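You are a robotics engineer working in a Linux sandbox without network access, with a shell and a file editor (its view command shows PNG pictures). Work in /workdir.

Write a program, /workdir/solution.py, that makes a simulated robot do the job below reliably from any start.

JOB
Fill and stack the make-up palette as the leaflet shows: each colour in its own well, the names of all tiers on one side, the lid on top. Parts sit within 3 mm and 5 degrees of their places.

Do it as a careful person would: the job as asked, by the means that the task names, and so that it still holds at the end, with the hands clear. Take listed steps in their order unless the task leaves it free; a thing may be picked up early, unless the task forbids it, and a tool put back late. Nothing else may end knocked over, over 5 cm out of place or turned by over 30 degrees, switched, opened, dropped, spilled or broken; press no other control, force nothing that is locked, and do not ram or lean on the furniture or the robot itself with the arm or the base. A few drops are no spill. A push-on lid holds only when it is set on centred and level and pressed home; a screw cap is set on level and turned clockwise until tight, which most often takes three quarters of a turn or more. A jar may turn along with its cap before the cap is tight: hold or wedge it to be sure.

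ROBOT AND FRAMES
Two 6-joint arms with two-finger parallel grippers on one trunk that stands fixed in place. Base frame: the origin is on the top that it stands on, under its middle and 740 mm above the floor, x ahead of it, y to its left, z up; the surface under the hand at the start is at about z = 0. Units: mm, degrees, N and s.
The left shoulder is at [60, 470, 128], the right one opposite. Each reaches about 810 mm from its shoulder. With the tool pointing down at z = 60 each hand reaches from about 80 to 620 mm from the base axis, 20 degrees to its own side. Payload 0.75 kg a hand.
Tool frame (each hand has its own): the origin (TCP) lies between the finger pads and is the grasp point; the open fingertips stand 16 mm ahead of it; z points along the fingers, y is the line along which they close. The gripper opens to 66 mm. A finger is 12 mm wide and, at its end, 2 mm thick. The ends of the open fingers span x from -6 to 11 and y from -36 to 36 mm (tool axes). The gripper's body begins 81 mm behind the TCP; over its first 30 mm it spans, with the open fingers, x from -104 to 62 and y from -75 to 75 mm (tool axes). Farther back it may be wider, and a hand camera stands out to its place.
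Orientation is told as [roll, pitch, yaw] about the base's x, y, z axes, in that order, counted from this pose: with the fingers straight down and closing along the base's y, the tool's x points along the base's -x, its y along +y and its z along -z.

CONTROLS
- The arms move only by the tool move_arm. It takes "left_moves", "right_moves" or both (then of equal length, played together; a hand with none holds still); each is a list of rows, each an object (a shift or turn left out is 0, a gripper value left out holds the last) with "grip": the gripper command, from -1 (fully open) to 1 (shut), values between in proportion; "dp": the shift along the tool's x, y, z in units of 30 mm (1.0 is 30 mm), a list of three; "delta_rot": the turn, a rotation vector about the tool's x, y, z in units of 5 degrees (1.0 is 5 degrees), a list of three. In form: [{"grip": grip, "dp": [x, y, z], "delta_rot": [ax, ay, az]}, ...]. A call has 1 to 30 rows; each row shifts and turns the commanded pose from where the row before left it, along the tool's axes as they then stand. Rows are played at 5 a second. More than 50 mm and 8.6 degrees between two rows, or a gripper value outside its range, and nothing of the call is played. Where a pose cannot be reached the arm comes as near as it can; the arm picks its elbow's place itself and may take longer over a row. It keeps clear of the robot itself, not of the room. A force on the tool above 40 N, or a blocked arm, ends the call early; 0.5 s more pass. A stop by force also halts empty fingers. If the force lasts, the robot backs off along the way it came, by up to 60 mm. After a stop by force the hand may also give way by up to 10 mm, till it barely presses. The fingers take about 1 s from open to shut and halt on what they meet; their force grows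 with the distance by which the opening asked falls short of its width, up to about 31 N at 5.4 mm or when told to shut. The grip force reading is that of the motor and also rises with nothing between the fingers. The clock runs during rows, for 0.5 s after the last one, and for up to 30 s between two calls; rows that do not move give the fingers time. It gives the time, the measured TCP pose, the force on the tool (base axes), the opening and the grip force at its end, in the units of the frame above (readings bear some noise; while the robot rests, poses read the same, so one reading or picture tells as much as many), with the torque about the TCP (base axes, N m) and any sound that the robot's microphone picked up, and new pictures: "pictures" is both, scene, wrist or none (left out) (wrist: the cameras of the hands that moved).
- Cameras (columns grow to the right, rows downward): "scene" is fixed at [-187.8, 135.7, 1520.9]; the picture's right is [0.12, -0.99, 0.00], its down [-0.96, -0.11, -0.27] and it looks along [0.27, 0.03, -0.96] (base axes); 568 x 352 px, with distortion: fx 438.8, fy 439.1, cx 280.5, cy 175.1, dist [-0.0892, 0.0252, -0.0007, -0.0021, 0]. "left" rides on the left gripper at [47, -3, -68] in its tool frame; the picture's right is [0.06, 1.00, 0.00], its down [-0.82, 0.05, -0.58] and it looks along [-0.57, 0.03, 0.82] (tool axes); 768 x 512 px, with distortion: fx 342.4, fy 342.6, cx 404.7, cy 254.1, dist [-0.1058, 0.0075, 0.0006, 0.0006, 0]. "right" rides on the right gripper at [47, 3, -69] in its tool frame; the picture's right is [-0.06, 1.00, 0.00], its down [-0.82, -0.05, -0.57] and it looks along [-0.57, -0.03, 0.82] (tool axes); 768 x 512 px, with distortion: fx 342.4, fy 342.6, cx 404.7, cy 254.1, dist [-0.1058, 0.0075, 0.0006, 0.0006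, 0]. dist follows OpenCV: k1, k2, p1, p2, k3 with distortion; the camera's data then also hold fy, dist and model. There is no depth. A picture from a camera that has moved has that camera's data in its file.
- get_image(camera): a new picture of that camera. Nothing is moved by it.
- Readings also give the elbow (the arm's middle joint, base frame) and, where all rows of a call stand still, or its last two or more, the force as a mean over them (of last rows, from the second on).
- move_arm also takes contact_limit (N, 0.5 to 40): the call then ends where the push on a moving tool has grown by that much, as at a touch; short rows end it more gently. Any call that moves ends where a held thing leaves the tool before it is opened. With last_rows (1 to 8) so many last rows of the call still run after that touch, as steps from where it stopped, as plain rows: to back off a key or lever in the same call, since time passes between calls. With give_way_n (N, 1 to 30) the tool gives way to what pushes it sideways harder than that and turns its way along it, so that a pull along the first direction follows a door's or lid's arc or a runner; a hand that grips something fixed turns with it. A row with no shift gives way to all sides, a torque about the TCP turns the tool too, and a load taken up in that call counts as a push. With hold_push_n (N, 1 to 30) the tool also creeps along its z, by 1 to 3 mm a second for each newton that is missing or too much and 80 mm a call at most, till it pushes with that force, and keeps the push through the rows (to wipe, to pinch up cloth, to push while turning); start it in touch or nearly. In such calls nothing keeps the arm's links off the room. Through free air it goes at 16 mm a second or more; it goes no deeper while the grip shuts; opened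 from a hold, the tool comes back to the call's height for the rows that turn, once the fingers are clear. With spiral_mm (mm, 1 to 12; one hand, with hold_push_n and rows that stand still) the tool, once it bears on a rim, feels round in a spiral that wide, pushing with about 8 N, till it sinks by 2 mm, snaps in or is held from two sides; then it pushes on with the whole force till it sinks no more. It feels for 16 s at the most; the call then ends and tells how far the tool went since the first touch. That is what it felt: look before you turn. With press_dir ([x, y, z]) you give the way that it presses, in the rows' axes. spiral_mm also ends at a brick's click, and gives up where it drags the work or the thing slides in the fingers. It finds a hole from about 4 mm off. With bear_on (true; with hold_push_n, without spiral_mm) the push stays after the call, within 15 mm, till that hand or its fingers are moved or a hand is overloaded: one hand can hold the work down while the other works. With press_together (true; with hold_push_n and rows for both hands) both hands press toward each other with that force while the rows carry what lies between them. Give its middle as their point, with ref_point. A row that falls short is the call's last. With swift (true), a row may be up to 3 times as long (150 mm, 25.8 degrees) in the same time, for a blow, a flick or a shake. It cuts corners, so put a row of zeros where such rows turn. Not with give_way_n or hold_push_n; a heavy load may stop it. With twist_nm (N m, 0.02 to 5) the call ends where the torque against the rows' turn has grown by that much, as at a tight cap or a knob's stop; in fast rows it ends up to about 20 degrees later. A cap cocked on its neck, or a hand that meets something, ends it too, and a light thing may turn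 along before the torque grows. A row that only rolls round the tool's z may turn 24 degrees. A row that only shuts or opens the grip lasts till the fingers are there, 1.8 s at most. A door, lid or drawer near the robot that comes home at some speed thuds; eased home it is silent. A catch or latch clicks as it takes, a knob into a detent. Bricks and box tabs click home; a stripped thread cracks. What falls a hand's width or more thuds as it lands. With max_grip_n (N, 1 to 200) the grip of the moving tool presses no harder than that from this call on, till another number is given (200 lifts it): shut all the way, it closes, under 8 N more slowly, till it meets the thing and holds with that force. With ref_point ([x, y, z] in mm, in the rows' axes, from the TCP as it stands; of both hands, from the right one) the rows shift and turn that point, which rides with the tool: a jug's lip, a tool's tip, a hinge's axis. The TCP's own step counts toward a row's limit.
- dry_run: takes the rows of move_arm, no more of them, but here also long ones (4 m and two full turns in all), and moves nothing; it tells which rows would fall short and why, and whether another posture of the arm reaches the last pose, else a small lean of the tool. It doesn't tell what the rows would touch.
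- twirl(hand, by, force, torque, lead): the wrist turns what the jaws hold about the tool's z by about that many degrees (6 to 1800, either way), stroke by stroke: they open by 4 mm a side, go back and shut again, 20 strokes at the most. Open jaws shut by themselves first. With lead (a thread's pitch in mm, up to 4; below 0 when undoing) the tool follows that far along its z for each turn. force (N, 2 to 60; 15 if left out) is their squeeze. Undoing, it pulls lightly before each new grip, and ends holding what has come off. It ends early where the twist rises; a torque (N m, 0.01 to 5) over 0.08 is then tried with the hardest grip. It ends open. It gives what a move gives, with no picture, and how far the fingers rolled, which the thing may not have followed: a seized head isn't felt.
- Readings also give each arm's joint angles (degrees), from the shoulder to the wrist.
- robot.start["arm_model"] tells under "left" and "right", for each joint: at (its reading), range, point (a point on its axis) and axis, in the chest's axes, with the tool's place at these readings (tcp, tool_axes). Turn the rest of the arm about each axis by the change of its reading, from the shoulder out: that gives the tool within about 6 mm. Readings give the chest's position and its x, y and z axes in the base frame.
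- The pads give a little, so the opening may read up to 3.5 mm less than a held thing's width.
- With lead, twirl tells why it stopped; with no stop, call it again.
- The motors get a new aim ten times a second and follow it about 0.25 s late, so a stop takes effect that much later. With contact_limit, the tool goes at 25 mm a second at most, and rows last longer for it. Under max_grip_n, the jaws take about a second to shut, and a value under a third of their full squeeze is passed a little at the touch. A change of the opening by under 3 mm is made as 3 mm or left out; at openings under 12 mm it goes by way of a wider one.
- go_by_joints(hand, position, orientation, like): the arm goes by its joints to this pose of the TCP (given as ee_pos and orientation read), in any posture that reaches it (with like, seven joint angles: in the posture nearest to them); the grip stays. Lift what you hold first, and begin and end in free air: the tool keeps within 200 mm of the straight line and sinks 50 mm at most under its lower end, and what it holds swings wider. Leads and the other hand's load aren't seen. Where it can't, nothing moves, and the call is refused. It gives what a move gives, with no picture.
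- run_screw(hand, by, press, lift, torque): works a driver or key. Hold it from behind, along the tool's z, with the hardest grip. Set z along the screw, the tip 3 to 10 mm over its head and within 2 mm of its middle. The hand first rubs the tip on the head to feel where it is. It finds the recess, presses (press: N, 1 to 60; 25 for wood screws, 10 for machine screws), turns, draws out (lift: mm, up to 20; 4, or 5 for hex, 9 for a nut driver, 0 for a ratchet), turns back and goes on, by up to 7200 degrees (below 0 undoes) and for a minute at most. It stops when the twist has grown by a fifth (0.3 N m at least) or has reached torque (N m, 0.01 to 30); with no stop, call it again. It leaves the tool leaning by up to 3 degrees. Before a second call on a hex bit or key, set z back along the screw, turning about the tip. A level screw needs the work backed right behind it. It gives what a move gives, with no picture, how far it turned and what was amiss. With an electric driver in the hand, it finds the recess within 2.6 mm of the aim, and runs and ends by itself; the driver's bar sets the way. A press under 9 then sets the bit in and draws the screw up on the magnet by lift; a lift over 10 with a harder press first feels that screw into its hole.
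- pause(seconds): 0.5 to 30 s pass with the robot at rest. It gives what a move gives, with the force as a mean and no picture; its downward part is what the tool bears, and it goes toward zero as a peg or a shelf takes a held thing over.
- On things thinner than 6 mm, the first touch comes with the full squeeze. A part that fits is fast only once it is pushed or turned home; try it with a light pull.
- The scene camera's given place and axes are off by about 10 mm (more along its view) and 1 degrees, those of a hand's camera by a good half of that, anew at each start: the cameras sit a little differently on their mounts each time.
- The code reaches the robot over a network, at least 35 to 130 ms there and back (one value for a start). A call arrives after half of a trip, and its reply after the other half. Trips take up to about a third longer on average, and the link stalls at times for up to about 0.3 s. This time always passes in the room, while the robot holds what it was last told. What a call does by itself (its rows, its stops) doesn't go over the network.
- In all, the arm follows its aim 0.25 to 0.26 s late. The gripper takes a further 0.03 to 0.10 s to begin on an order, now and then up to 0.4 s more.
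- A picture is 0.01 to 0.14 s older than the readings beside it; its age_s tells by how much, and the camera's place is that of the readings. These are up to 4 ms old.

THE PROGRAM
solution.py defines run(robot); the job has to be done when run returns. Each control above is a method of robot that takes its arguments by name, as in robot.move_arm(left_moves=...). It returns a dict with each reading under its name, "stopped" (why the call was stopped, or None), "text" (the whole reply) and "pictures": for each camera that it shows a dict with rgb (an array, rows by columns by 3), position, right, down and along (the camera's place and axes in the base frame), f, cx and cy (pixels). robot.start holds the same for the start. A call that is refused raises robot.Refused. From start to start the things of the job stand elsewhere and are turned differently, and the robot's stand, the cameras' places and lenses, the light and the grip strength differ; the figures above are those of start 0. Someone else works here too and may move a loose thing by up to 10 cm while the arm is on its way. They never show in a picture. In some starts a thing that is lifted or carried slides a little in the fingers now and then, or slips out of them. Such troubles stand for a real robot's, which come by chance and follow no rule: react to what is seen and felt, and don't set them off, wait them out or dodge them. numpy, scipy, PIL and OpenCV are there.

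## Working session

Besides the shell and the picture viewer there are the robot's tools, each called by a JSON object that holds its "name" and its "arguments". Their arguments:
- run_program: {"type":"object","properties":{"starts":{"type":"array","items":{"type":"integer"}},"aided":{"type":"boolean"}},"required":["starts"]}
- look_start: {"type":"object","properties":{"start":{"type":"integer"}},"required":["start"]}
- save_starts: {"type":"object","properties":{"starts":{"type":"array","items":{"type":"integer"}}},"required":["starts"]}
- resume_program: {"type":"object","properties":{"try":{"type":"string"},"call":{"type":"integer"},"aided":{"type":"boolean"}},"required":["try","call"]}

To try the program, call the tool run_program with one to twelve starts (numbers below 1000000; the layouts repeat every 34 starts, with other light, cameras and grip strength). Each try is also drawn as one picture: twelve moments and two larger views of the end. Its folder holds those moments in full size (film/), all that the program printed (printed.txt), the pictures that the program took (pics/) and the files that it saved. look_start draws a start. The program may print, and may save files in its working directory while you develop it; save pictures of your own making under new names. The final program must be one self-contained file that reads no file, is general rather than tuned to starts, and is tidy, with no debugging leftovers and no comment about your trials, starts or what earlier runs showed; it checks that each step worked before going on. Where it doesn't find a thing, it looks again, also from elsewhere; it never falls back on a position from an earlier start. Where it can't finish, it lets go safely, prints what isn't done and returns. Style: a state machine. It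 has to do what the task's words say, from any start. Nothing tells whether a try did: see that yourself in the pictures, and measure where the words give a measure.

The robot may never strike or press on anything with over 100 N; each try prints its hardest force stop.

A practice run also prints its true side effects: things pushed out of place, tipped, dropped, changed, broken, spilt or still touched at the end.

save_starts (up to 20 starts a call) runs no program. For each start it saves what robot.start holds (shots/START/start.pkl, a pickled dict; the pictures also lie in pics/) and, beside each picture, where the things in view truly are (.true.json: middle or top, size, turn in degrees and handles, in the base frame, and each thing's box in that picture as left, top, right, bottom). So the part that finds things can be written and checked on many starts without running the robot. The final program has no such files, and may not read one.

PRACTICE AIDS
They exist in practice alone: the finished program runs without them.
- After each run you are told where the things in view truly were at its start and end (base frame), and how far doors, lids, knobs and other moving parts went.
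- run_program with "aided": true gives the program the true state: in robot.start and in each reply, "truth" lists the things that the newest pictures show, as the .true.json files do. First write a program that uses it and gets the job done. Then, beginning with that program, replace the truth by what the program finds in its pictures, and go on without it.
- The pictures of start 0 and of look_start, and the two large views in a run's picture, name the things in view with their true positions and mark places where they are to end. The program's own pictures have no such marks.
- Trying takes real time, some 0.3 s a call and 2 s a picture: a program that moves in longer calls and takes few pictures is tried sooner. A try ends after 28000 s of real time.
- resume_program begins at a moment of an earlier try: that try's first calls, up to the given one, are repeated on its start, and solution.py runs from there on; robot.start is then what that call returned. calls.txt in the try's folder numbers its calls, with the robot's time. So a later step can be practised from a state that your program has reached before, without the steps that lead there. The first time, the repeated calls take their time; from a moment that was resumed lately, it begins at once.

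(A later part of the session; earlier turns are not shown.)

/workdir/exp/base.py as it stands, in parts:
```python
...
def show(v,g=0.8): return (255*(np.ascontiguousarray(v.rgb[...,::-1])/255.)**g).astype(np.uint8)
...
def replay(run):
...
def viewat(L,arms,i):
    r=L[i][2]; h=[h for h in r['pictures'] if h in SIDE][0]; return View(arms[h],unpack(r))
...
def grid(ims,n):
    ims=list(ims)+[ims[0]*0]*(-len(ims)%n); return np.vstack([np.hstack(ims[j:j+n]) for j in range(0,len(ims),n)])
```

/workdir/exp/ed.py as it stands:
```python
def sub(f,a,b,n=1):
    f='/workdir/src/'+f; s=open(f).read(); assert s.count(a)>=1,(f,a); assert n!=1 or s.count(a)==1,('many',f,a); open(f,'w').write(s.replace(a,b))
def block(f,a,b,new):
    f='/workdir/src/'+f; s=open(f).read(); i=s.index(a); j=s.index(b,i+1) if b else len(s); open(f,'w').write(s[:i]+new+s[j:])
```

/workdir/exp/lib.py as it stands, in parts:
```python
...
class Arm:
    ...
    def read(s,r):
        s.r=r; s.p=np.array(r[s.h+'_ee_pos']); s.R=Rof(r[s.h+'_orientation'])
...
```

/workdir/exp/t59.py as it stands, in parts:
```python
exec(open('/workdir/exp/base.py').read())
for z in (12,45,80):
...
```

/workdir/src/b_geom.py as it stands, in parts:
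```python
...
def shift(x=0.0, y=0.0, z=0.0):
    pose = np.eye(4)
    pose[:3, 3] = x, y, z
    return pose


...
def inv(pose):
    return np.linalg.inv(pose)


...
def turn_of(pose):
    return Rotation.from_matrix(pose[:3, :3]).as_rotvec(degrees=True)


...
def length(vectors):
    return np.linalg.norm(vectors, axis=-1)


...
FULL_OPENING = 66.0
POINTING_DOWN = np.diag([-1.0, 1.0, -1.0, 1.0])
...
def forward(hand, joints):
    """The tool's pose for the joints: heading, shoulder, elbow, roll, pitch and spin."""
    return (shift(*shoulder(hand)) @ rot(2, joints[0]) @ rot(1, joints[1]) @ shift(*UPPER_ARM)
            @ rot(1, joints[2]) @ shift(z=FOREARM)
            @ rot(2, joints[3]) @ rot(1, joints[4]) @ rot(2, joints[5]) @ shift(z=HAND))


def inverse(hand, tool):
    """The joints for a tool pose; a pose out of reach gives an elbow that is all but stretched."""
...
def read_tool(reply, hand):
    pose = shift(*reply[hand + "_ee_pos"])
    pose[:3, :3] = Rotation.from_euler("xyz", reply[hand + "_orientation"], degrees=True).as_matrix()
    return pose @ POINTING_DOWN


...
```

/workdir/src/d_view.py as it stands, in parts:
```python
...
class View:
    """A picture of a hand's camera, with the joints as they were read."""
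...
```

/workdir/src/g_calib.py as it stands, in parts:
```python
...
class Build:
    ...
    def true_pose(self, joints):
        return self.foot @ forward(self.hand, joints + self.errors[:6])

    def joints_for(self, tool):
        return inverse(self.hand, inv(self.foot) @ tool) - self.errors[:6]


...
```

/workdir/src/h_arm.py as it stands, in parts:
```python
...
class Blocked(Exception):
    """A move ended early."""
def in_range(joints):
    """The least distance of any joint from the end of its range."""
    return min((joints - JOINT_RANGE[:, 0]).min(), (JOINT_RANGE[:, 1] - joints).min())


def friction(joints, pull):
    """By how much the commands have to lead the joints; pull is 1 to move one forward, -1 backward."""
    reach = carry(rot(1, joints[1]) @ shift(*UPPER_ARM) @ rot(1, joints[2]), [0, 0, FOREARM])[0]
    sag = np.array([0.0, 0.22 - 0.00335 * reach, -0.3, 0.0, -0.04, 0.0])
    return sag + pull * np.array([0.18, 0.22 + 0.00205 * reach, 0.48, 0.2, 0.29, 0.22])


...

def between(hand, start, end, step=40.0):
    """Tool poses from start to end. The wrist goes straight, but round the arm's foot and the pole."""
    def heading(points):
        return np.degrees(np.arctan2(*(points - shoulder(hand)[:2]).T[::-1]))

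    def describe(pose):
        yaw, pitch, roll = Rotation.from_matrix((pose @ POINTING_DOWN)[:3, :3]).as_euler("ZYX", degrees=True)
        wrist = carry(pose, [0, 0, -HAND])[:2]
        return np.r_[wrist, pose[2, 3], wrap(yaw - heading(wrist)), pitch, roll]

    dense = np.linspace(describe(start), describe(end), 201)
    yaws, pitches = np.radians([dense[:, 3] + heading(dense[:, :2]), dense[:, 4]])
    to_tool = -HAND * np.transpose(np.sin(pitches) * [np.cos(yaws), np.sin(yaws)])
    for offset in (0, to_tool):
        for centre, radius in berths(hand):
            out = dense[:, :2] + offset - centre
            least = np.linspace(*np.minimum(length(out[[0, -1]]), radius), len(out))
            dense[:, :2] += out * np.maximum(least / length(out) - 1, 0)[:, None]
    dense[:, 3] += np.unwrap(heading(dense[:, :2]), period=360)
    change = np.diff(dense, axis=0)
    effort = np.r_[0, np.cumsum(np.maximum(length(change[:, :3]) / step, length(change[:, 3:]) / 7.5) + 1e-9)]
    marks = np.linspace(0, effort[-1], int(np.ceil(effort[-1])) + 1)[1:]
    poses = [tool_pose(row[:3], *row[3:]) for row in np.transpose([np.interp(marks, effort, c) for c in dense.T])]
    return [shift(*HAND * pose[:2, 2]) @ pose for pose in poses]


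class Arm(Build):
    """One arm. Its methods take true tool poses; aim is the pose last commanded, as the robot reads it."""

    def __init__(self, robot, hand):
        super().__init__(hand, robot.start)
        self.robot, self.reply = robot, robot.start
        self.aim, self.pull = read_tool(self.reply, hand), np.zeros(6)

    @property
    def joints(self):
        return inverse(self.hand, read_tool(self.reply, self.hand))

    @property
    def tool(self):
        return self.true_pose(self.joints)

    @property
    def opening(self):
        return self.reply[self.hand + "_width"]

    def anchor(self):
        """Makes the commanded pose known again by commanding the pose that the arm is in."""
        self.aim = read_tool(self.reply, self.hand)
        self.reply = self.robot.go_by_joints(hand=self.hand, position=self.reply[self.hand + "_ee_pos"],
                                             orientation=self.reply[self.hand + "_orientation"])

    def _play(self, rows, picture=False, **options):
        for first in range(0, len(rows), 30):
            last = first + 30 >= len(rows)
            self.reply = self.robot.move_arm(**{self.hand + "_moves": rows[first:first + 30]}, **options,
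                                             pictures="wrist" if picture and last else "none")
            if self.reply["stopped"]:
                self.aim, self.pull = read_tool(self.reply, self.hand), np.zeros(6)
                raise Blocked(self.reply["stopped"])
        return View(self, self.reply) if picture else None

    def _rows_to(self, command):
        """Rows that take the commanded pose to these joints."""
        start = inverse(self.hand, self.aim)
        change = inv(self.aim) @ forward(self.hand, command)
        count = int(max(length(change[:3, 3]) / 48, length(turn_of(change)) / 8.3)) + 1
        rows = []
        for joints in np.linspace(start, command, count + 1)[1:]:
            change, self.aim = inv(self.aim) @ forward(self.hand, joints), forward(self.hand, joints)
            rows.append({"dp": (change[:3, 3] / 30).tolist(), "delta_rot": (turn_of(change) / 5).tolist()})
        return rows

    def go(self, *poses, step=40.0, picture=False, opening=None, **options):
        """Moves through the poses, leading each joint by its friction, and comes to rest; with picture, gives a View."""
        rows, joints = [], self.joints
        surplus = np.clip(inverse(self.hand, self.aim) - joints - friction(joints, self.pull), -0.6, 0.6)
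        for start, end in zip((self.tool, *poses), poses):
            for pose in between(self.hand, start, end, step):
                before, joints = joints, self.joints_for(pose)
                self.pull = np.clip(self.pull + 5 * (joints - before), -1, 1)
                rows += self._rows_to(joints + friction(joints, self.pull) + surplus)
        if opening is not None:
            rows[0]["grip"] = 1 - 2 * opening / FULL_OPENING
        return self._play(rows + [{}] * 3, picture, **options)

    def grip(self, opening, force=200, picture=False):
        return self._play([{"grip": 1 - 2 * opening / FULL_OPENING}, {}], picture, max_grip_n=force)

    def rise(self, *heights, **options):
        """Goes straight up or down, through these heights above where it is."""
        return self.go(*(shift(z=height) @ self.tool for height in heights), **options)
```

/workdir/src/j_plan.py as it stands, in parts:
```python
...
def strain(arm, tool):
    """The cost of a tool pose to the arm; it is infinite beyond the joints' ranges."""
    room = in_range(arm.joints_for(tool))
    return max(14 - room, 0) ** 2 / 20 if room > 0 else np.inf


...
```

```bash
cd /workdir && cp -r src v/src_ctx5 && cat > exp/p1.py <<'E'
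exec(open('/workdir/exp/ed.py').read())
block('h_arm.py','class Arm(Build):',None,'''class Arm(Build):
    """One arm. Its methods take true tool poses; aim is the pose last commanded, as the robot reads it."""

    EASE = (0.55, 0.25, 0.1, 0.03, 0.0)         # what is left of a move's last step after each of its rows

    def __init__(self, robot, hand):
        super().__init__(hand, robot.start)
        self.robot, self.reply = robot, robot.start
        self.aim = read_tool(self.reply, hand)
        self.trim = np.zeros(6)                 # what the joints have lately needed beyond their usual lead

    @property
    def joints(self):
        return inverse(self.hand, read_tool(self.reply, self.hand))

    @property
    def tool(self):
        return self.true_pose(self.joints)

    @property
    def opening(self):
        return self.reply[self.hand + "_width"]

    def _command(self, joints, pull=0.0):
        return joints + lead(joints, pull) + self.trim

    def anchor(self):
        """Makes the commanded pose known again by commanding the arm to stay where it is."""
        aim = forward(self.hand, self._command(self.joints))
        angles = Rotation.from_matrix((aim @ POINTING_DOWN)[:3, :3]).as_euler("xyz", degrees=True)
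        with suppress(self.robot.Refused):
            self.reply = self.robot.go_by_joints(hand=self.hand, position=aim[:3, 3].tolist(), orientation=angles.tolist(),
                                                 like=self.reply[self.hand + "_joint angles"])
            self.aim = aim

    def _play(self, rows, picture=False, **options):
        for first in range(0, len(rows), 30):
            last = first + 30 >= len(rows)
            self.reply = self.robot.move_arm(**{self.hand + "_moves": rows[first:first + 30]}, **options,
                                             pictures="wrist" if picture and last else "none")
            if self.reply["stopped"]:
                self.aim = read_tool(self.reply, self.hand)
                raise Blocked(self.reply["stopped"])
        return View(self, self.reply) if picture else None

    def _rows_to(self, command):
        """Rows that take the commanded pose to these joints."""
        start = inverse(self.hand, self.aim)
        change = inv(self.aim) @ forward(self.hand, command)
        count = int(max(length(change[:3, 3]) / 48, length(turn_of(change)) / 8.3)) + 1
        rows = []
        for joints in np.linspace(start, command, count + 1)[1:]:
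            change, self.aim = inv(self.aim) @ forward(self.hand, joints), forward(self.hand, joints)
            rows.append({"dp": (change[:3, 3] / 30).tolist(), "delta_rot": (turn_of(change) / 5).tolist()})
        return rows

    def go(self, *poses, picture=False, opening=None, **options):
        """Moves through the poses, leading each joint by its friction, and eases to rest; with picture, gives a View."""
        path = [self.joints] + [self.joints_for(pose) for start, end in zip((self.tool, *poses), poses)
                                for pose in between(self.hand, start, end)]
        path[-1:] = [path[-1] + rest * (path[-2] - path[-1]) for rest in self.EASE]
        rows, pull = [], np.zeros(6)
        for before, joints in zip(path, path[1:]):
            pull = np.clip(pull + 8 * (joints - before), -1, 1)
            rows += self._rows_to(self._command(joints, pull))
        if opening is not None:
            rows[0]["grip"] = 1 - 2 * opening / FULL_OPENING
        view = self._play(rows + [{}] * 2, picture, **options)
        if not options:
            self.trim += 0.3 * np.clip(path[-1] - self.joints, -0.6, 0.6) * (np.abs(pull) == 1)
        return view

    def grip(self, opening, force=200, picture=False):
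        """Takes the strain off the joints, so that the hand stays put, and moves the fingers."""
        rows = self._rows_to(self._command(self.joints)) + [{"grip": 1 - 2 * opening / FULL_OPENING}, {}]
        return self._play(rows, picture, max_grip_n=force)

    def rise(self, *heights, **options):
        """Goes straight up, through these heights above where it is."""
        return self.go(*(shift(z=height) @ self.tool for height in heights), **options)
''')
sub('h_arm.py','def friction(joints, pull):\n    """By how much the commands have to lead the joints;','def lead(joints, pull):\n    """By how much the commands have to lead the soft joints;')
sub('h_arm.py','def between(hand, start, end, step=40.0):','def between(hand, start, end):')
sub('h_arm.py','length(change[:, :3]) / step,','length(change[:, :3]) / 40,')
sub('j_plan.py','''    room = in_range(arm.joints_for(tool))
    return max(14 - room, 0) ** 2 / 20 if room > 0 else np.inf''','''    joints = arm.joints_for(tool)
    room, stretch = in_range(joints), max(48 - joints[2], 0)
    return max(14 - room, 0) ** 2 / 20 + (stretch / 12) ** 2 if room > 0 else np.inf''')
E
python3 exp/p1.py && grep -n "friction\|\.pull" src/*.py
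```

```text
src/h_arm.py:111:        """Moves through the poses, leading each joint by its friction, and eases to rest; with picture, gives a View."""
```

```bash
cd /workdir && sed -n '/ALIGN white tier \[call 390\]/,/call 412/p' runs/017_start13/out.txt | cut -c1-180; echo ....; sed -n '/ALIGN second applicator \[call 417\]/,/call 442/p' runs/017_start8/out.txt | cut -c1-180
```

```text
ALIGN white tier [call 390]
  held [-0.69  0.19  0.4 ] [ 0.03  0.15 -0.15] slid 1.1 q 0.65 opening 53.5
  sight teal tier [147.13 226.03  32.  ] -65.9 moved [ 0.   -0.    0.11] tilt 0.0 q 0.0 False
  held [-0.89  0.28  0.46] [ 0.18  0.23 -0.15] slid 1.4 q 0.64 opening 53.5
  sight teal tier [147.13 226.03  32.  ] -65.9 moved [ 0.   -0.    0.11] tilt 0.0 q 0.0 False
white tier: the teal tier is not where it was
PUT_BACK white tier [call 392]
LIFT white tier [call 393]
LOWER white tier [call 395]
  at 14 miss 0.68 [ 0.05  0.47 -3.56]
  at 11 miss 2.77 [-0.47  2.45 -4.94]
  at 10 miss 1.63 [ 0.66 -0.94  9.36]
  at 9 miss 1.09 [ 0.13  0.76 -2.94]
  short 1.2504772629650773
  down [-0.2   0.72  0.14] tips 0.9 F [-0.4, 3.1, 7.3]
RELEASE white tier [call 402]
CHOOSE white tier [call 404]
SEARCH teal tier [call 404]
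  found teal tier [146.99 225.97  31.89] 114.1
CHOOSE teal tier [call 405]
  plan left turn 0 0 pitch -20 cost 4.7 spot False
APPROACH white tier [call 405]
  sight white tier [ 249.07 -128.7    -0.63] -88.3 moved [-1.31 -0.13  0.11] tilt 0.0 q 0.72 True
GRASP white tier [call 406]
  at grasp [-0.86  0.28 -0.47]
  gripped 53.5 [ 0.49 -0.04  2.16] [0.28 0.21 0.1 ] q 0.63
LIFT white tier [call 410]
ALIGN white tier [call 411]
  held [-0.01  0.05  0.  ] [-0.13 -0.19  0.09] slid 0.4 q 0.62 opening 53.5
  sight teal tier [146.99 225.97  32.  ] -65.9 moved [ 0.   -0.    0.11] tilt 0.0 q 0.0 False
  held [-0.08  0.09  0.06] [ 0.05 -0.14  0.03] slid 0.4 q 0.64 opening 53.5
  sight teal tier [146.99 225.97  32.  ] -65.9 moved [ 0.   -0.    0.11] tilt 0.0 q 0.0 False
white tier: the teal tier is not where it was
PUT_BACK white tier [call 413]
LIFT white tier [call 414]
LOWER white tier [call 416]
  at 14 miss 0.26 [ 0.22 -0.08 -0.8 ]
  at 11 miss 2.73 [ 1.34  1.02 -0.99]
  at 10 miss 1.23 [-0.3 -0.5 -0.9]
  short 1.3919079270020696
  down [-0.64 -0.87 -0.02] tips 2.1 F [2.4, -3.6, 7.0]
RELEASE white tier [call 422]
CHOOSE white tier [call 424]
SEARCH teal tier [call 424]
  found teal tier [146.99 226.11  32.05] 114.1
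CHOOSE teal tier [call 425]
  plan left turn 0 0 pitch -20 cost 4.7 spot False
APPROACH white tier [call 425]
  sight white tier [ 247.86 -129.75   -0.75] -88.8 moved [ 1.28 -0.54 -0.42] tilt 0.0 q 0.69 True
GRASP white tier [call 426]
  at grasp [-1.27  0.94 -1.23]
  gripped 53.5 [ 0.48 -0.    2.62] [ 0.14  0.4  -0.01] q 0.63
LIFT white tier [call 430]
ALIGN white tier [call 431]
  held [-0.1  -0.03  0.15] [ 0.15 -0.23 -0.01] slid 0.6 q 0.58 opening 53.5
  sight teal tier [146.99 226.11  32.  ] -65.9 moved [ 0.   -0.   -0.05] tilt 0.0 q 0.0 False
  held [0.   0.07 0.06] [ 0.02 -0.2   0.02] slid 0.4 q 0.63 opening 53.5
  sight teal tier [146.99 226.11  32.  ] -65.9 moved [ 0.   -0.   -0.05] tilt 0.0 q 0.0 False
white tier: the teal tier is not where it was
PUT_BACK white tier [call 433]
LIFT white tier [call 434]
LOWER white tier [call 436]
  at 14 miss 1.38 [-1.13  0.42 -1.39]
  at 11 miss 0.92 [-0.12 -0.78  1.1 ]
  short 1.1897042803834808
  down [ 0.43 -1.16  0.18] tips 1.7 F [-0.3, 1.2, 7.6]
RELEASE white tier [call 441]
CHOOSE white tier [call 443]
SEARCH teal tier [call 443]
  found teal tier [146.92 225.82  31.91] 114.1
CHOOSE teal tier [call 444]
  plan left turn 0 0 pitch -20 cost 4.7 spot False
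APPROACH white tier [call 444]
  sight white tier [ 247.31 -131.28   -0.65] -88.5 moved [ 1.48  0.56 -0.17] tilt 0.0 q 0.7 True
GRASP white tier [call 445]
  at grasp [ 0.3  -0.1   0.56]
  gripped 53.5 [-0.28  0.04  0.31] [ 0.21  0.62 -0.07] q 0.65
LIFT white tier [call 449]
ALIGN white tier [call 450]
  held [-0.14  0.01  0.12] [-0.12 -0.34  0.03] slid 0.8 q 0.62 opening 53.5
  sight teal tier [146.92 225.82  32.  ] -65.9 moved [0.   0.   0.09] tilt 0.0 q 0.0 False
  held [-0.27  0.03  0.19] [ 0.08 -0.29 -0.01] slid 0.8 q 0.64 opening 53.5
  sight teal tier [146.92 225.82  32.  ] -65.9 moved [0.   0.   0.09] tilt 0.0 q 0.0 False
white tier: the teal tier is not where it was
PUT_BACK white tier [call 452]
LIFT white tier [call 453]
LOWER white tier [call 455]
  at 14 miss 1.42 [-0.4   1.03 -2.47]
  at 11 miss 1.37 [-0.91 -0.29 -0.09]
  at 10 miss 1.81 [-1.54  0.57 -4.79]
  at 9 miss 1.94 [ 0.31  1.61 -0.28]
  at 8.5 miss 5.37 [ 0.28 -4.8   6.75]
  at 8 miss 2.52 [-0.13  2.08 -2.28]
  down [0.65 3.74 0.32] tips 4.0 F [-0.4, 1.6, 6.4]
RELEASE white tier [call 463]
CHOOSE white tier [call 465]
SEARCH teal tier [call 465]
  found teal tier [146.67 225.85  31.89] 114.1
CHOOSE teal tier [call 466]
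  plan left turn 0 0 pitch -20 cost 4.7 spot False
APPROACH white tier [call 466]
  sight white tier [ 248.93 -128.57   -0.69] -88.6 moved [-3.62  0.94 -0.2 ] tilt 0.0 q 0.71 True
GRASP white tier [call 467]
  at grasp [-0.53  0.27 -0.39]
  gripped 53.5 [-0.09 -0.    1.36] [0.4  0.32 0.19] q 0.62
LIFT white tier [call 471]
ALIGN white tier [call 472]
  held [ 0.06  0.09 -0.01] [ 0.03 -0.36  0.05] slid 0.7 q 0.61 opening 53.5
  sight teal tier [146.67 225.85  32.  ] -65.9 moved [0.   0.   0.11] tilt 0.0 q 0.0 False
  held [ 0.03  0.14 -0.05] [ 0.18 -0.31  0.07] slid 0.7 q 0.66 opening 53.5
  sight teal tier [146.67 225.85  32.  ] -65.9 moved [0.   0.   0.11] tilt 0.0 q 0.0 False
white tier: the teal tier is not where it was
PUT_BACK white tier [call 474]
LIFT white tier [call 475]
LOWER white tier [call 477]
  at 14 miss 1.97 [-1.87  0.29 -7.18]
  at 11 miss 1.27 [0.44 1.03 0.83]
  short 1.8054364803872822
  down [0.97 2.33 0.21] tips 2.8 F [1.6, -4.1, 10.0]
RELEASE white tier [call 482]
CHOOSE white tier [call 484]
SEARCH teal tier [call 484]
  found teal tier [146.83 226.09  31.86] 114.1
CHOOSE teal tier [call 485]
  plan left turn 0 0 pitch -20 cost 4.7 spot False
APPROACH white tier [call 485]
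  sight white tier [ 249.02 -126.98   -0.68] -89.0 moved [-2.2   0.98 -0.35] tilt 0.0 q 0.7 True
GRASP white tier [call 486]
  at grasp [-0.55  2.06 -2.67]
  gripped 53.5 [1.05 0.05 2.87] [ 0.26 -0.04  0.11] q 0.61
LIFT white tier [call 490]
ALIGN white tier [call 491]
  held [-0.29  0.03  0.06] [ 0.07 -0.08  0.04] slid 0.4 q 0.63 opening 53.5
  sight teal tier [146.83 226.09  32.  ] -65.9 moved [0.   0.   0.14] tilt 0.0 q 0.0 False
  held [-0.3   0.05  0.06] [ 0.21 -0.03  0.01] slid 0.4 q 0.66 opening 53.5
  sight teal tier [146.83 226.09  32.  ] -65.9 moved [0.   0.   0.14] tilt 0.0 q 0.0 False
white tier: the teal tier is not where it was
PUT_BACK white tier [call 493]
LIFT white tier [call 494]
LOWER white tier [call 496]
  at 14 miss 0.99 [0.48 0.52 1.31]
  at 11 miss 1.34 [ 0.5  -0.37  4.1 ]
  at 10 miss 1.35 [-1.05 -0.21 -1.68]
  at 9 miss 2.33 [-0.34  2.01 -1.36]
  at 8.5 miss 1.86 [ 0.95 -1.03 -0.32]
  at 8 miss 0.99 [ 0.44  0.18 -0.7 ]
  short 3.8871974143394823
  down [ 0.61 -0.97  0.88] tips 1.4 F [1.1, -1.9, 2.7]
RELEASE white tier [call 505]
CHOOSE white tier [call 507]
SEARCH teal tier [call 507]
  found teal tier [147.02 225.99  32.01] 114.1
CHOOSE teal tier [call 508]
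  plan left turn 0 0 pitch -20 cost 4.7 spot False
APPROACH white tier [call 508]
  sight white tier [ 248.86 -128.68   -0.83] -89.2 moved [ 1.08  0.52 -0.32] tilt 0.0 q 0.71 True
GRASP white tier [call 509]
  at grasp [-2.3   0.87 -3.42]
  gripped 53.5 [ 1.51 -0.18  3.66] [ 0.03 -0.54  0.35] q 0.6
LIFT white tier [call 513]
ALIGN white tier [call 514]
  held [-0.69  0.22  0.49] [ 0.26  0.23 -0.22] slid 1.3 q 0.62 opening 53.5
  sight teal tier [147.02 225.99  32.  ] -65.9 moved [ 0.   -0.   -0.01] tilt 0.0 q 0.0 False
  held [-0.76  0.21  0.51] [ 0.2   0.19 -0.23] slid 1.3 q 0.63 opening 53.5
  sight teal tier [147.02 225.99  32.  ] -65.9 moved [ 0.   -0.   -0.01] tilt 0.0 q 0.0 False
white tier: the teal tier is not where it was
PUT_BACK white tier [call 516]
LIFT white tier [call 517]
LOWER white tier [call 519]
  at 14 miss 1.78 [-0.43 -1.58  2.41]
  at 11 miss 1.85 [ 0.54 -1.43  1.18]
  at 10 miss 2.12 [ 0.75  1.56 -2.79]
  at 9 miss 1.21 [ 0.35 -1.03  1.99]
  down [-0.59 -1.3  -0.02] tips 0.8 F [1.1, -0.2, 7.1]
RELEASE white tier [call 525]
CHOOSE white tier [call 527]
SEARCH teal tier [call 527]
  found teal tier [146.86 225.8   31.98] 114.1
CHOOSE teal tier [call 528]
  plan left turn 0 0 pitch -20 cost 4.7 spot False
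APPROACH white tier [call 528]
  sight white tier [ 247.77 -130.19   -0.76] -88.9 moved [ 1.12 -0.44 -0.13] tilt 0.0 q 0.7 True
GRASP white tier [call 529]
  at grasp [ 0.71 -0.62 -0.43]
  gripped 53.5 [-0.83 -0.02  1.09] [-0.01  0.4  -0.05] q 0.62
LIFT white tier [call 533]
ALIGN white tier [call 534]
  held [-0.11  0.02  0.04] [-0.01 -0.1  -0.02] slid 0.3 q 0.62 opening 53.5
  sight teal tier [146.95 226.16  32.02] -65.9 moved [-0.29  0.22  0.04] tilt 0.0 q 0.6 True
LOWER white tier [call 535]
  at 14 miss 0.83 [-0.03  0.38  0.31]
  at 11 miss 1.55 [ 0.12 -1.36 -0.03]
  at 10 miss 0.81 [-0.18 -0.56  0.37]
  down [-0.59 -0.45  0.01] tips 3.3 F [-0.1, 0.8, 5.1]
RELEASE white tier [call 540]
CHECK white tier [call 542]
  check [-0.33 -0.54 -0.53] tilt 0.2 high -0.2 q 0.73 TRUE?
CHOOSE white tier [call 543]
  plan right turn 0 0 pitch 0 cost 6.0 spot [120.   0.]
APPROACH first applicator [call 543]
  sight first applicator [ 431.51 -262.19    0.08] 99.4 moved [-0.49  0.01  0.99] tilt 0.0 q 0.81 True
GRASP first applicator [call 545]
  at grasp [ 1.09 -0.48  1.33]
  gripped 10.2 [ 1.53 -0.13  0.92] [ 0.04 -0.27  0.31] q 0.74
LIFT first applicator [call 549]
LOWER first applicator [call 551]
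  at 14 miss 0.46 [ 0.1   0.32 -0.55]
  at 11 miss 0.22 [-0.   -0.17 -0.26]
  down [-0.01 -0.6   0.35] tips 5.1 F [0.0, 0.1, 8.0]
RELEASE first applicator [call 555]
CHOOSE first applicator [call 557]
  plan left turn 0 0 pitch 0 cost 0.0 spot False
APPROACH first applicator [call 557]
  sight first applicator [120.08  -0.56   0.04] -0.3 moved [ 0.08 -0.56  0.04] tilt 0.0 q 0.81 True
GRASP first applicator [call 559]
  at grasp [ 0.65  0.36 -1.76]
  gripped 10.2 [-0.8  -0.11  2.09] [ 0.07 -0.41 -0.58] q 0.63
LIFT first applicator [call 563]
ALIGN first applicator [call 564]
  held [-0.41  0.02 -0.07] [-0.3  -0.81  0.44] slid 0.8 q 0.75 opening 10.2
  sight white tier [146.45 225.39  47.98] -66.1 moved [ 0.18 -0.21  0.5 ] tilt 0.0 q 0.72 True
LOWER first applicator [call 565]
  at 14 miss 1.83 [ 1.04 -1.4   0.93]
  at 11 miss 1.36 [-1.17 -0.13 -0.16]
  at 10 miss 0.64 [-0.46 -0.14 -1.49]
  short 1.3361376557317328
  down [-0.56 -0.09  1.97] tips 3.9 F [0.9, 3.1, 12.0]
RELEASE first applicator [call 571]
CHECK first applicator [call 573]
  sight white tier [146.63 225.26  47.39] -66.1 moved [ 0.2   0.11 -0.59] tilt 0.0 q 0.72 True
  check [-0.97  1.04  0.25] tilt 2.6 high 2.0 q 0.78 TRUE?
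CHOOSE first applicator [call 574]
  plan right turn 0 180 pitch -35 cost 14.5 spot False
APPROACH second applicator [call 574]
  sight second applicator [ 550.39 -146.63    0.07] 108.4 moved [-1.43  0.06  0.51] tilt 0.0 q 0.8 True
GRASP second applicator [call 576]
  at grasp [-0.83  0.76  0.9 ]
  gripped 10.2 [-1.98 -0.23 -0.78] [-0.25  0.14 -0.18] q 0.63
LIFT second applicator [call 580]
ALIGN second applicator [call 581]
  held [ 1.01  0.23 -0.3 ] [-0.45  0.96  0.25] slid 1.4 q 0.73 opening 10.2
  sight white tier [146.47 225.28  47.87] -66.1 moved [-0.08 -0.13  0.48] tilt 0.0 q 0.77 True
LOWER second applicator [call 582]
  at 14 miss 0.52 [-0.48 -0.    1.02]
  at 11 miss 1.67 [-0.62 -1.35 -4.25]
  at 10 miss 1.66 [-1.51 -0.35 -1.24]
  at 9 miss 0.98 [0.4  0.74 2.83]
  at 8.5 miss 0.93 [0.69 0.14 1.83]
  at 8 miss 2.72 [ 2.19 -0.85 -0.7 ]
  short 4.0410556171121925
  down [ 0.67 -0.09  2.33] tips 4.3 F [1.7, 1.8, 7.6]
RELEASE second applicator [call 591]
CHECK second applicator [call 593]
  sight white tier [146.47 225.28  48.  ] -66.1 moved [-0.   -0.    0.13] tilt 0.0 q 0.0 False
  check [ 1.32  0.31 -0.  ] tilt 1.7 high 1.0 q 0.83 TRUE?
CHOOSE second applicator [call 594]
  plan right turn 0 0 pitch 0 cost 6.0 spot [180.   0.]
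APPROACH lid [call 594]
  sight lid [ 339.29 -238.74   -0.05] 98.5 moved [-0.76 -0.25  0.1 ] tilt 0.0 q 0.85 True
GRASP lid [call 595]
  at grasp [ 0.54 -0.58 -0.06]
  gripped 53.5 [0.95 0.02 1.09] [0.16 0.03 0.61] q 0.85
LIFT lid [call 599]
LOWER lid [call 601]
  at 14 miss 1.02 [ 0.69 -0.34  0.29]
  at 11 miss 1.06 [-1.01 -0.11 -0.48]
  short 1.8251739558354672
  down [-1.01  0.15  0.22] tips 4.8 F [0.9, 0.8, 8.7]
RELEASE lid [call 606]
CHOOSE lid [call 608]
  plan left turn 0 0 pitch 0 cost 0.0 spot False
APPROACH lid [call 608]
  sight lid [179.2    0.12   0.1 ] -0.1 moved [-0.8   0.12  0.1 ] tilt 0.0 q 0.85 True
GRASP lid [call 610]
  at grasp [-1.24 -1.05 -0.83]
  gripped 53.5 [1.68 0.13 1.02] [0.46 0.   0.07] q 0.86
LIFT lid [call 614]
ALIGN lid [call 615]
  held [ 1.17 -0.03 -0.4 ] [-0.26  0.05 -0.01] slid 1.3 q 0.86 opening 53.5
  sight white tier [145.82 226.88  47.93] -65.9 moved [-1.73  0.05  0.06] tilt 0.0 q 0.78 True
LOWER lid [call 616]
  at 14 miss 1.02 [-0.46 -0.65  0.17]
  at 11 miss 0.71 [ 0.43  0.52 -0.86]
  short 1.4932004558107366
  down [ 1.11 -0.56  0.19] tips 4.8 F [-0.6, 0.1, 10.7]
RELEASE lid [call 621]
CHECK lid [call 623]
  check [ 1.31 -1.04 -0.29] tilt 0.5 high 0.6 q 0.87 TRUE?
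CHOOSE lid [call 624]
FINISH lid [call 624]
The palette is filled and closed.
....
ALIGN second applicator [call 417]
  held [-0.75  0.31 -0.08] [ 0.72 -1.25 -0.83] slid 1.5 q 0.67 opening 10.4
  sight white tier [284.34  31.43  48.  ] 84.7 moved [-0.    0.    0.34] tilt 0.0 q 0.0 False
  held [ 0.7  -0.18 -1.35] [ 0.48 -1.9   0.31] slid 2.8 q 0.7 opening 10.4
  sight white tier [284.34  31.43  48.  ] 84.7 moved [-0.    0.    0.34] tilt 0.0 q 0.0 False
second applicator: the white tier is not where it was
PUT_BACK second applicator [call 419]
LIFT second applicator [call 420]
LOWER second applicator [call 422]
  at 14 miss 1.49 [-1.16 -0.59 -0.34]
  at 11 miss 1.33 [0.85 0.8  1.53]
  at 10 miss 1.99 [1.74 0.61 1.21]
  at 9 miss 1.94 [-0.14 -1.77 -4.17]
  at 8.5 miss 1.4 [-0.34  1.31  1.62]
  at 8 miss 1.45 [-0.54  1.11  1.93]
  down [-0.11  1.73  0.31] tips 4.7 F [1.2, 1.4, 4.2]
RELEASE second applicator [call 430]
CHOOSE second applicator [call 432]
SEARCH white tier [call 432]
  found white tier [284.04  31.56  47.86] 84.8
CHOOSE white tier [call 434]
  plan right turn 0 0 pitch -10 cost 1.2 spot False
APPROACH second applicator [call 434]
  sight second applicator [439.92 -47.76  -0.28] 10.2 moved [-0.12  3.52  0.11] tilt 0.0 q 0.74 True
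GRASP second applicator [call 436]
  at grasp [0.29 0.01 0.02]
  gripped 10.0 [0.77 0.13 0.85] [-0.04  0.06  1.32] q 0.62
LIFT second applicator [call 440]
ALIGN second applicator [call 441]
  held [-0.72  0.32 -0.08] [ 0.98 -1.24 -0.82] slid 1.5 q 0.71 opening 10.0
  sight white tier [284.04  31.56  48.  ] 84.8 moved [ 0.   -0.    0.14] tilt 0.0 q 0.0 False
  held [-0.31 -0.07 -0.99] [ 0.16 -2.47 -0.34] slid 2.7 q 0.69 opening 10.0
  sight white tier [284.04  31.56  48.  ] 84.8 moved [ 0.   -0.    0.14] tilt 0.0 q 0.0 False
second applicator: the white tier is not where it was
PUT_BACK second applicator [call 443]
LIFT second applicator [call 444]
LOWER second applicator [call 446]
  at 14 miss 1.44 [-0.92 -0.97 -1.95]
  at 11 miss 1.46 [0.78 1.11 2.74]
  at 10 miss 1.49 [-1.   -0.96 -3.36]
  at 9 miss 0.51 [0.48 0.31 3.56]
  down [0.73 0.55 0.11] tips 5.5 F [1.1, 0.4, 5.2]
RELEASE second applicator [call 452]
CHOOSE second applicator [call 454]
SEARCH white tier [call 454]
  found white tier [284.23  31.35  47.84] 84.9
CHOOSE white tier [call 456]
  plan right turn 0 0 pitch -10 cost 1.2 spot False
APPROACH second applicator [call 456]
  sight second applicator [441.21 -47.21  -0.2 ] 10.7 moved [0.68 0.36 0.31] tilt 0.0 q 0.68 True
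GRASP second applicator [call 458]
  at grasp [-1.09  0.56 -1.37]
  gripped 10.0 [1.35 0.18 4.62] [ 0.13 -0.75  0.86] q 0.61
LIFT second applicator [call 462]
ALIGN second applicator [call 463]
  held [-0.17  0.28  0.33] [ 0.06  0.52 -0.8 ] slid 1.1 q 0.65 opening 10.0
second applicator: it does not sit well in the fingers
PUT_BACK second applicator [call 464]
LIFT second applicator [call 465]
LOWER second applicator [call 467]
  at 14 miss 1.74 [-1.59 -0.12 -1.56]
  at 11 miss 1.77 [-0.39 -1.42 -0.16]
  at 10 miss 1.76 [ 1.61  0.38 -0.11]
  at 9 miss 1.13 [ 0.21 -0.82  0.03]
  at 8.5 miss 1.04 [-0.18  0.79  0.11]
  at 8 miss 0.75 [ 0.23  0.48 -0.49]
  short 1.6066533270837695
  down [0.26 0.39 0.51] tips 0.6 F [-0.6, -0.7, 2.5]
RELEASE second applicator [call 476]
CHOOSE second applicator [call 478]
  plan right turn 0 0 pitch -10 cost 1.2 spot False
APPROACH second applicator [call 478]
  sight second applicator [440.9  -46.43  -0.19] 10.2 moved [ 0.71  0.14 -0.25] tilt 0.0 q 0.62 True
GRASP second applicator [call 479]
  at grasp [ 0.11 -0.42 -0.26]
  gripped 10.4 [-0.22 -0.24  4.23] [ 0.38 -0.8  -0.12] q 0.61
LIFT second applicator [call 483]
ALIGN second applicator [call 484]
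  held [ 0.46  0.69 -0.65] [ 0.82 -0.67  0.33] slid 1.3 q 0.67 opening 10.4
second applicator: it does not sit well in the fingers
PUT_BACK second applicator [call 485]
LIFT second applicator [call 486]
LOWER second applicator [call 488]
  at 14 miss 0.69 [0.01 0.57 0.52]
  at 11 miss 0.54 [-0.59 -0.03  1.43]
  short 1.6043242977280485
  down [-1.14 -0.3   0.1 ] tips 0.9 F [1.9, 3.7, 10.8]
RELEASE second applicator [call 493]
CHOOSE second applicator [call 495]
  plan right turn 0 0 pitch -10 cost 1.2 spot False
APPROACH second applicator [call 495]
  sight second applicator [439.46 -48.74  -0.17] 10.1 moved [-0.41 -0.09 -0.17] tilt 0.0 q 0.74 True
GRASP second applicator [call 496]
  at grasp [0.95 0.39 3.69]
  gripped 10.0 [-0.25  0.14 -1.01] [-0.08  0.54  0.82] q 0.6
LIFT second applicator [call 500]
ALIGN second applicator [call 501]
  held [-0.32  0.09 -0.81] [ 0.56 -2.3  -0.48] slid 2.4 q 0.67 opening 10.0
  sight white tier [284.23  31.35  48.  ] 84.9 moved [-0.   -0.    0.16] tilt 0.0 q 0.0 False
  held [ 0.24 -0.3  -0.67] [-1.06 -1.09 -0.13] slid 1.5 q 0.72 opening 10.0
  sight white tier [284.23  31.35  48.  ] 84.9 moved [-0.   -0.    0.16] tilt 0.0 q 0.0 False
second applicator: the white tier is not where it was
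PUT_BACK second applicator [call 503]
LIFT second applicator [call 504]
LOWER second applicator [call 506]
  at 14 miss 1.44 [1.17 0.44 4.15]
  at 11 miss 1.58 [-1.41  0.45  0.47]
  at 10 miss 1.48 [-1.3   0.35 -0.82]
  at 9 miss 1.4 [-0.39 -1.04 -3.74]
  at 8.5 miss 1.14 [ 0.59 -0.76  1.48]
  at 8 miss 1.14 [0.11 0.95 0.76]
  down [-0.45  0.57  0.25] tips 7.0 F [-1.4, -1.4, 4.5]
RELEASE second applicator [call 514]
CHOOSE second applicator [call 516]
SEARCH white tier [call 516]
  found white tier [284.01  31.65  48.15] 84.9
CHOOSE white tier [call 518]
  plan right turn 0 0 pitch -10 cost 1.2 spot False
APPROACH second applicator [call 518]
  sight second applicator [439.68 -47.73  -0.28] 10.1 moved [-0.36  0.42  0.13] tilt 0.0 q 0.7 True
GRASP second applicator [call 520]
  at grasp [-0.04  1.18  1.39]
  gripped 10.0 [ 0.41  0.13 -1.04] [-0.16  0.54  0.79] q 0.59
LIFT second applicator [call 524]
ALIGN second applicator [call 525]
  held [-0.47  0.23 -0.27] [-0.95 -2.03 -1.13] slid 2.0 q 0.68 opening 10.0
  sight white tier [284.01  31.65  48.  ] 84.9 moved [ 0.    0.   -0.15] tilt 0.0 q 0.0 False
  held [ 0.37 -0.72 -0.86] [-1.25 -1.03  1.21] slid 2.2 q 0.68 opening 10.0
  sight white tier [284.01  31.65  48.  ] 84.9 moved [ 0.    0.   -0.15] tilt 0.0 q 0.0 False
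second applicator: the white tier is not where it was
PUT_BACK second applicator [call 527]
LIFT second applicator [call 528]
LOWER second applicator [call 530]
  at 14 miss 1.5 [-1.49  0.2   2.07]
  at 11 miss 1.9 [0.03 1.71 0.63]
  at 10 miss 0.97 [-0.18 -0.89 -0.34]
  at 9 miss 1.41 [-0.69 -1.08 -0.73]
  at 8.5 miss 1.34 [1.22 0.11 0.94]
  at 8 miss 1.45 [1.32 0.21 1.34]
  short 1.0218370071207694
  down [0.65 1.13 0.22] tips 7.3 F [0.8, 1.1, 4.1]
RELEASE second applicator [call 539]
CHOOSE second applicator [call 541]
SEARCH white tier [call 541]
  found white tier [284.15  30.91  47.9 ] 84.9
CHOOSE white tier [call 543]
  plan right turn 0 0 pitch -10 cost 1.2 spot False
APPROACH second applicator [call 543]
  sight second applicator [440.2  -44.41  -0.27] 8.8 moved [0.47 1.67 0.27] tilt 0.0 q 0.7 True
GRASP second applicator [call 545]
  at grasp [-0.07  1.16  0.11]
  gripped 10.4 [-0.23  0.14  3.05] [-0.06 -0.31  0.97] q 0.61
LIFT second applicator [call 549]
ALIGN second applicator [call 550]
  held [ 0.54  0.14 -0.72] [-1.04 -0.99 -1.08] slid 1.8 q 0.61 opening 10.4
  sight white tier [284.15  30.91  48.  ] 84.9 moved [ 0.  -0.   0.1] tilt 0.0 q 0.0 False
  held [ 0.34 -0.31 -0.85] [ 0.67 -1.44  0.51] slid 2.0 q 0.67 opening 10.4
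  sight white tier [283.97  31.45  48.31] 84.7 moved [0.53 0.23 0.41] tilt 0.0 q 0.66 True
LOWER second applicator [call 552]
  at 14 miss 2.4 [ 0.04 -1.98 -8.87]
  at 11 miss 0.58 [0.25 0.23 3.74]
  short 2.199268589179212
  down [-0.62 -0.4   1.44] tips 3.9 F [5.1, 14.1, 2.2]
RELEASE second applicator [call 557]
CHECK second applicator [call 559]
  sight white tier [284.37  31.39  47.76] 84.9 moved [-0.03 -0.4  -0.55] tilt 0.0 q 0.64 True
  check [-0.18 -0.49 -0.08] tilt 1.1 high 0.6 q 0.78 TRUE [-0.8  0.   0. ] yaw 1 tilt 0
CHOOSE second applicator [call 560]
  plan right turn 0 0 pitch 0 cost 0.0 spot False
APPROACH lid [call 560]
  sight lid [ 318.23 -223.13   -0.05] 114.5 moved [-0.4  -0.21 -0.13] tilt 0.0 q 0.85 True
GRASP lid [call 561]
  at grasp [-0.69  0.43 -1.22]
  gripped 53.6 [-1.34 -0.08  1.85] [-0.34  0.51 -0.24] q 0.85
LIFT lid [call 565]
ALIGN lid [call 566]
  held [ 1.8  -0.06 -0.59] [ 0.32  0.2  -0.02] slid 2.1 q 0.86 opening 53.6
  sight white tier [283.8   31.07  47.95] 85.1 moved [-0.36  0.54  0.19] tilt 0.0 q 0.59 True
LOWER lid [call 567]
  at 14 miss 0.43 [ 0.13  0.18 -1.86]
  at 11 miss 0.55 [-0.17  0.19  1.04]
  down [ 0.07  0.73 -0.39] tips 4.7 F [3.7, 8.0, 11.4]
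RELEASE lid [call 571]
CHECK lid [call 573]
  check [-0.08 -0.42  0.22] tilt 0.5 high 1.1 q 0.86 TRUE?
CHOOSE lid [call 574]
FINISH lid [call 574]
The palette is filled and closed.
```

```bash
cd /workdir && cat > exp/t60.py <<'E'
exec(open('/workdir/exp/base.py').read())
ims=[]
for run,ks in (('017_start13',(391,392,535)),('017_start8',(418,419,552))):
    L,arms=replay(run)
    for k in ks: ims.append(cv2.resize(show(viewat(L,arms,k)),(576,384),interpolation=cv2.INTER_AREA))
cv2.imwrite('v/a.png',grid(ims,3))
E
timeout 500 python3 exp/t60.py | tail -2
```

```text
(no output)
```

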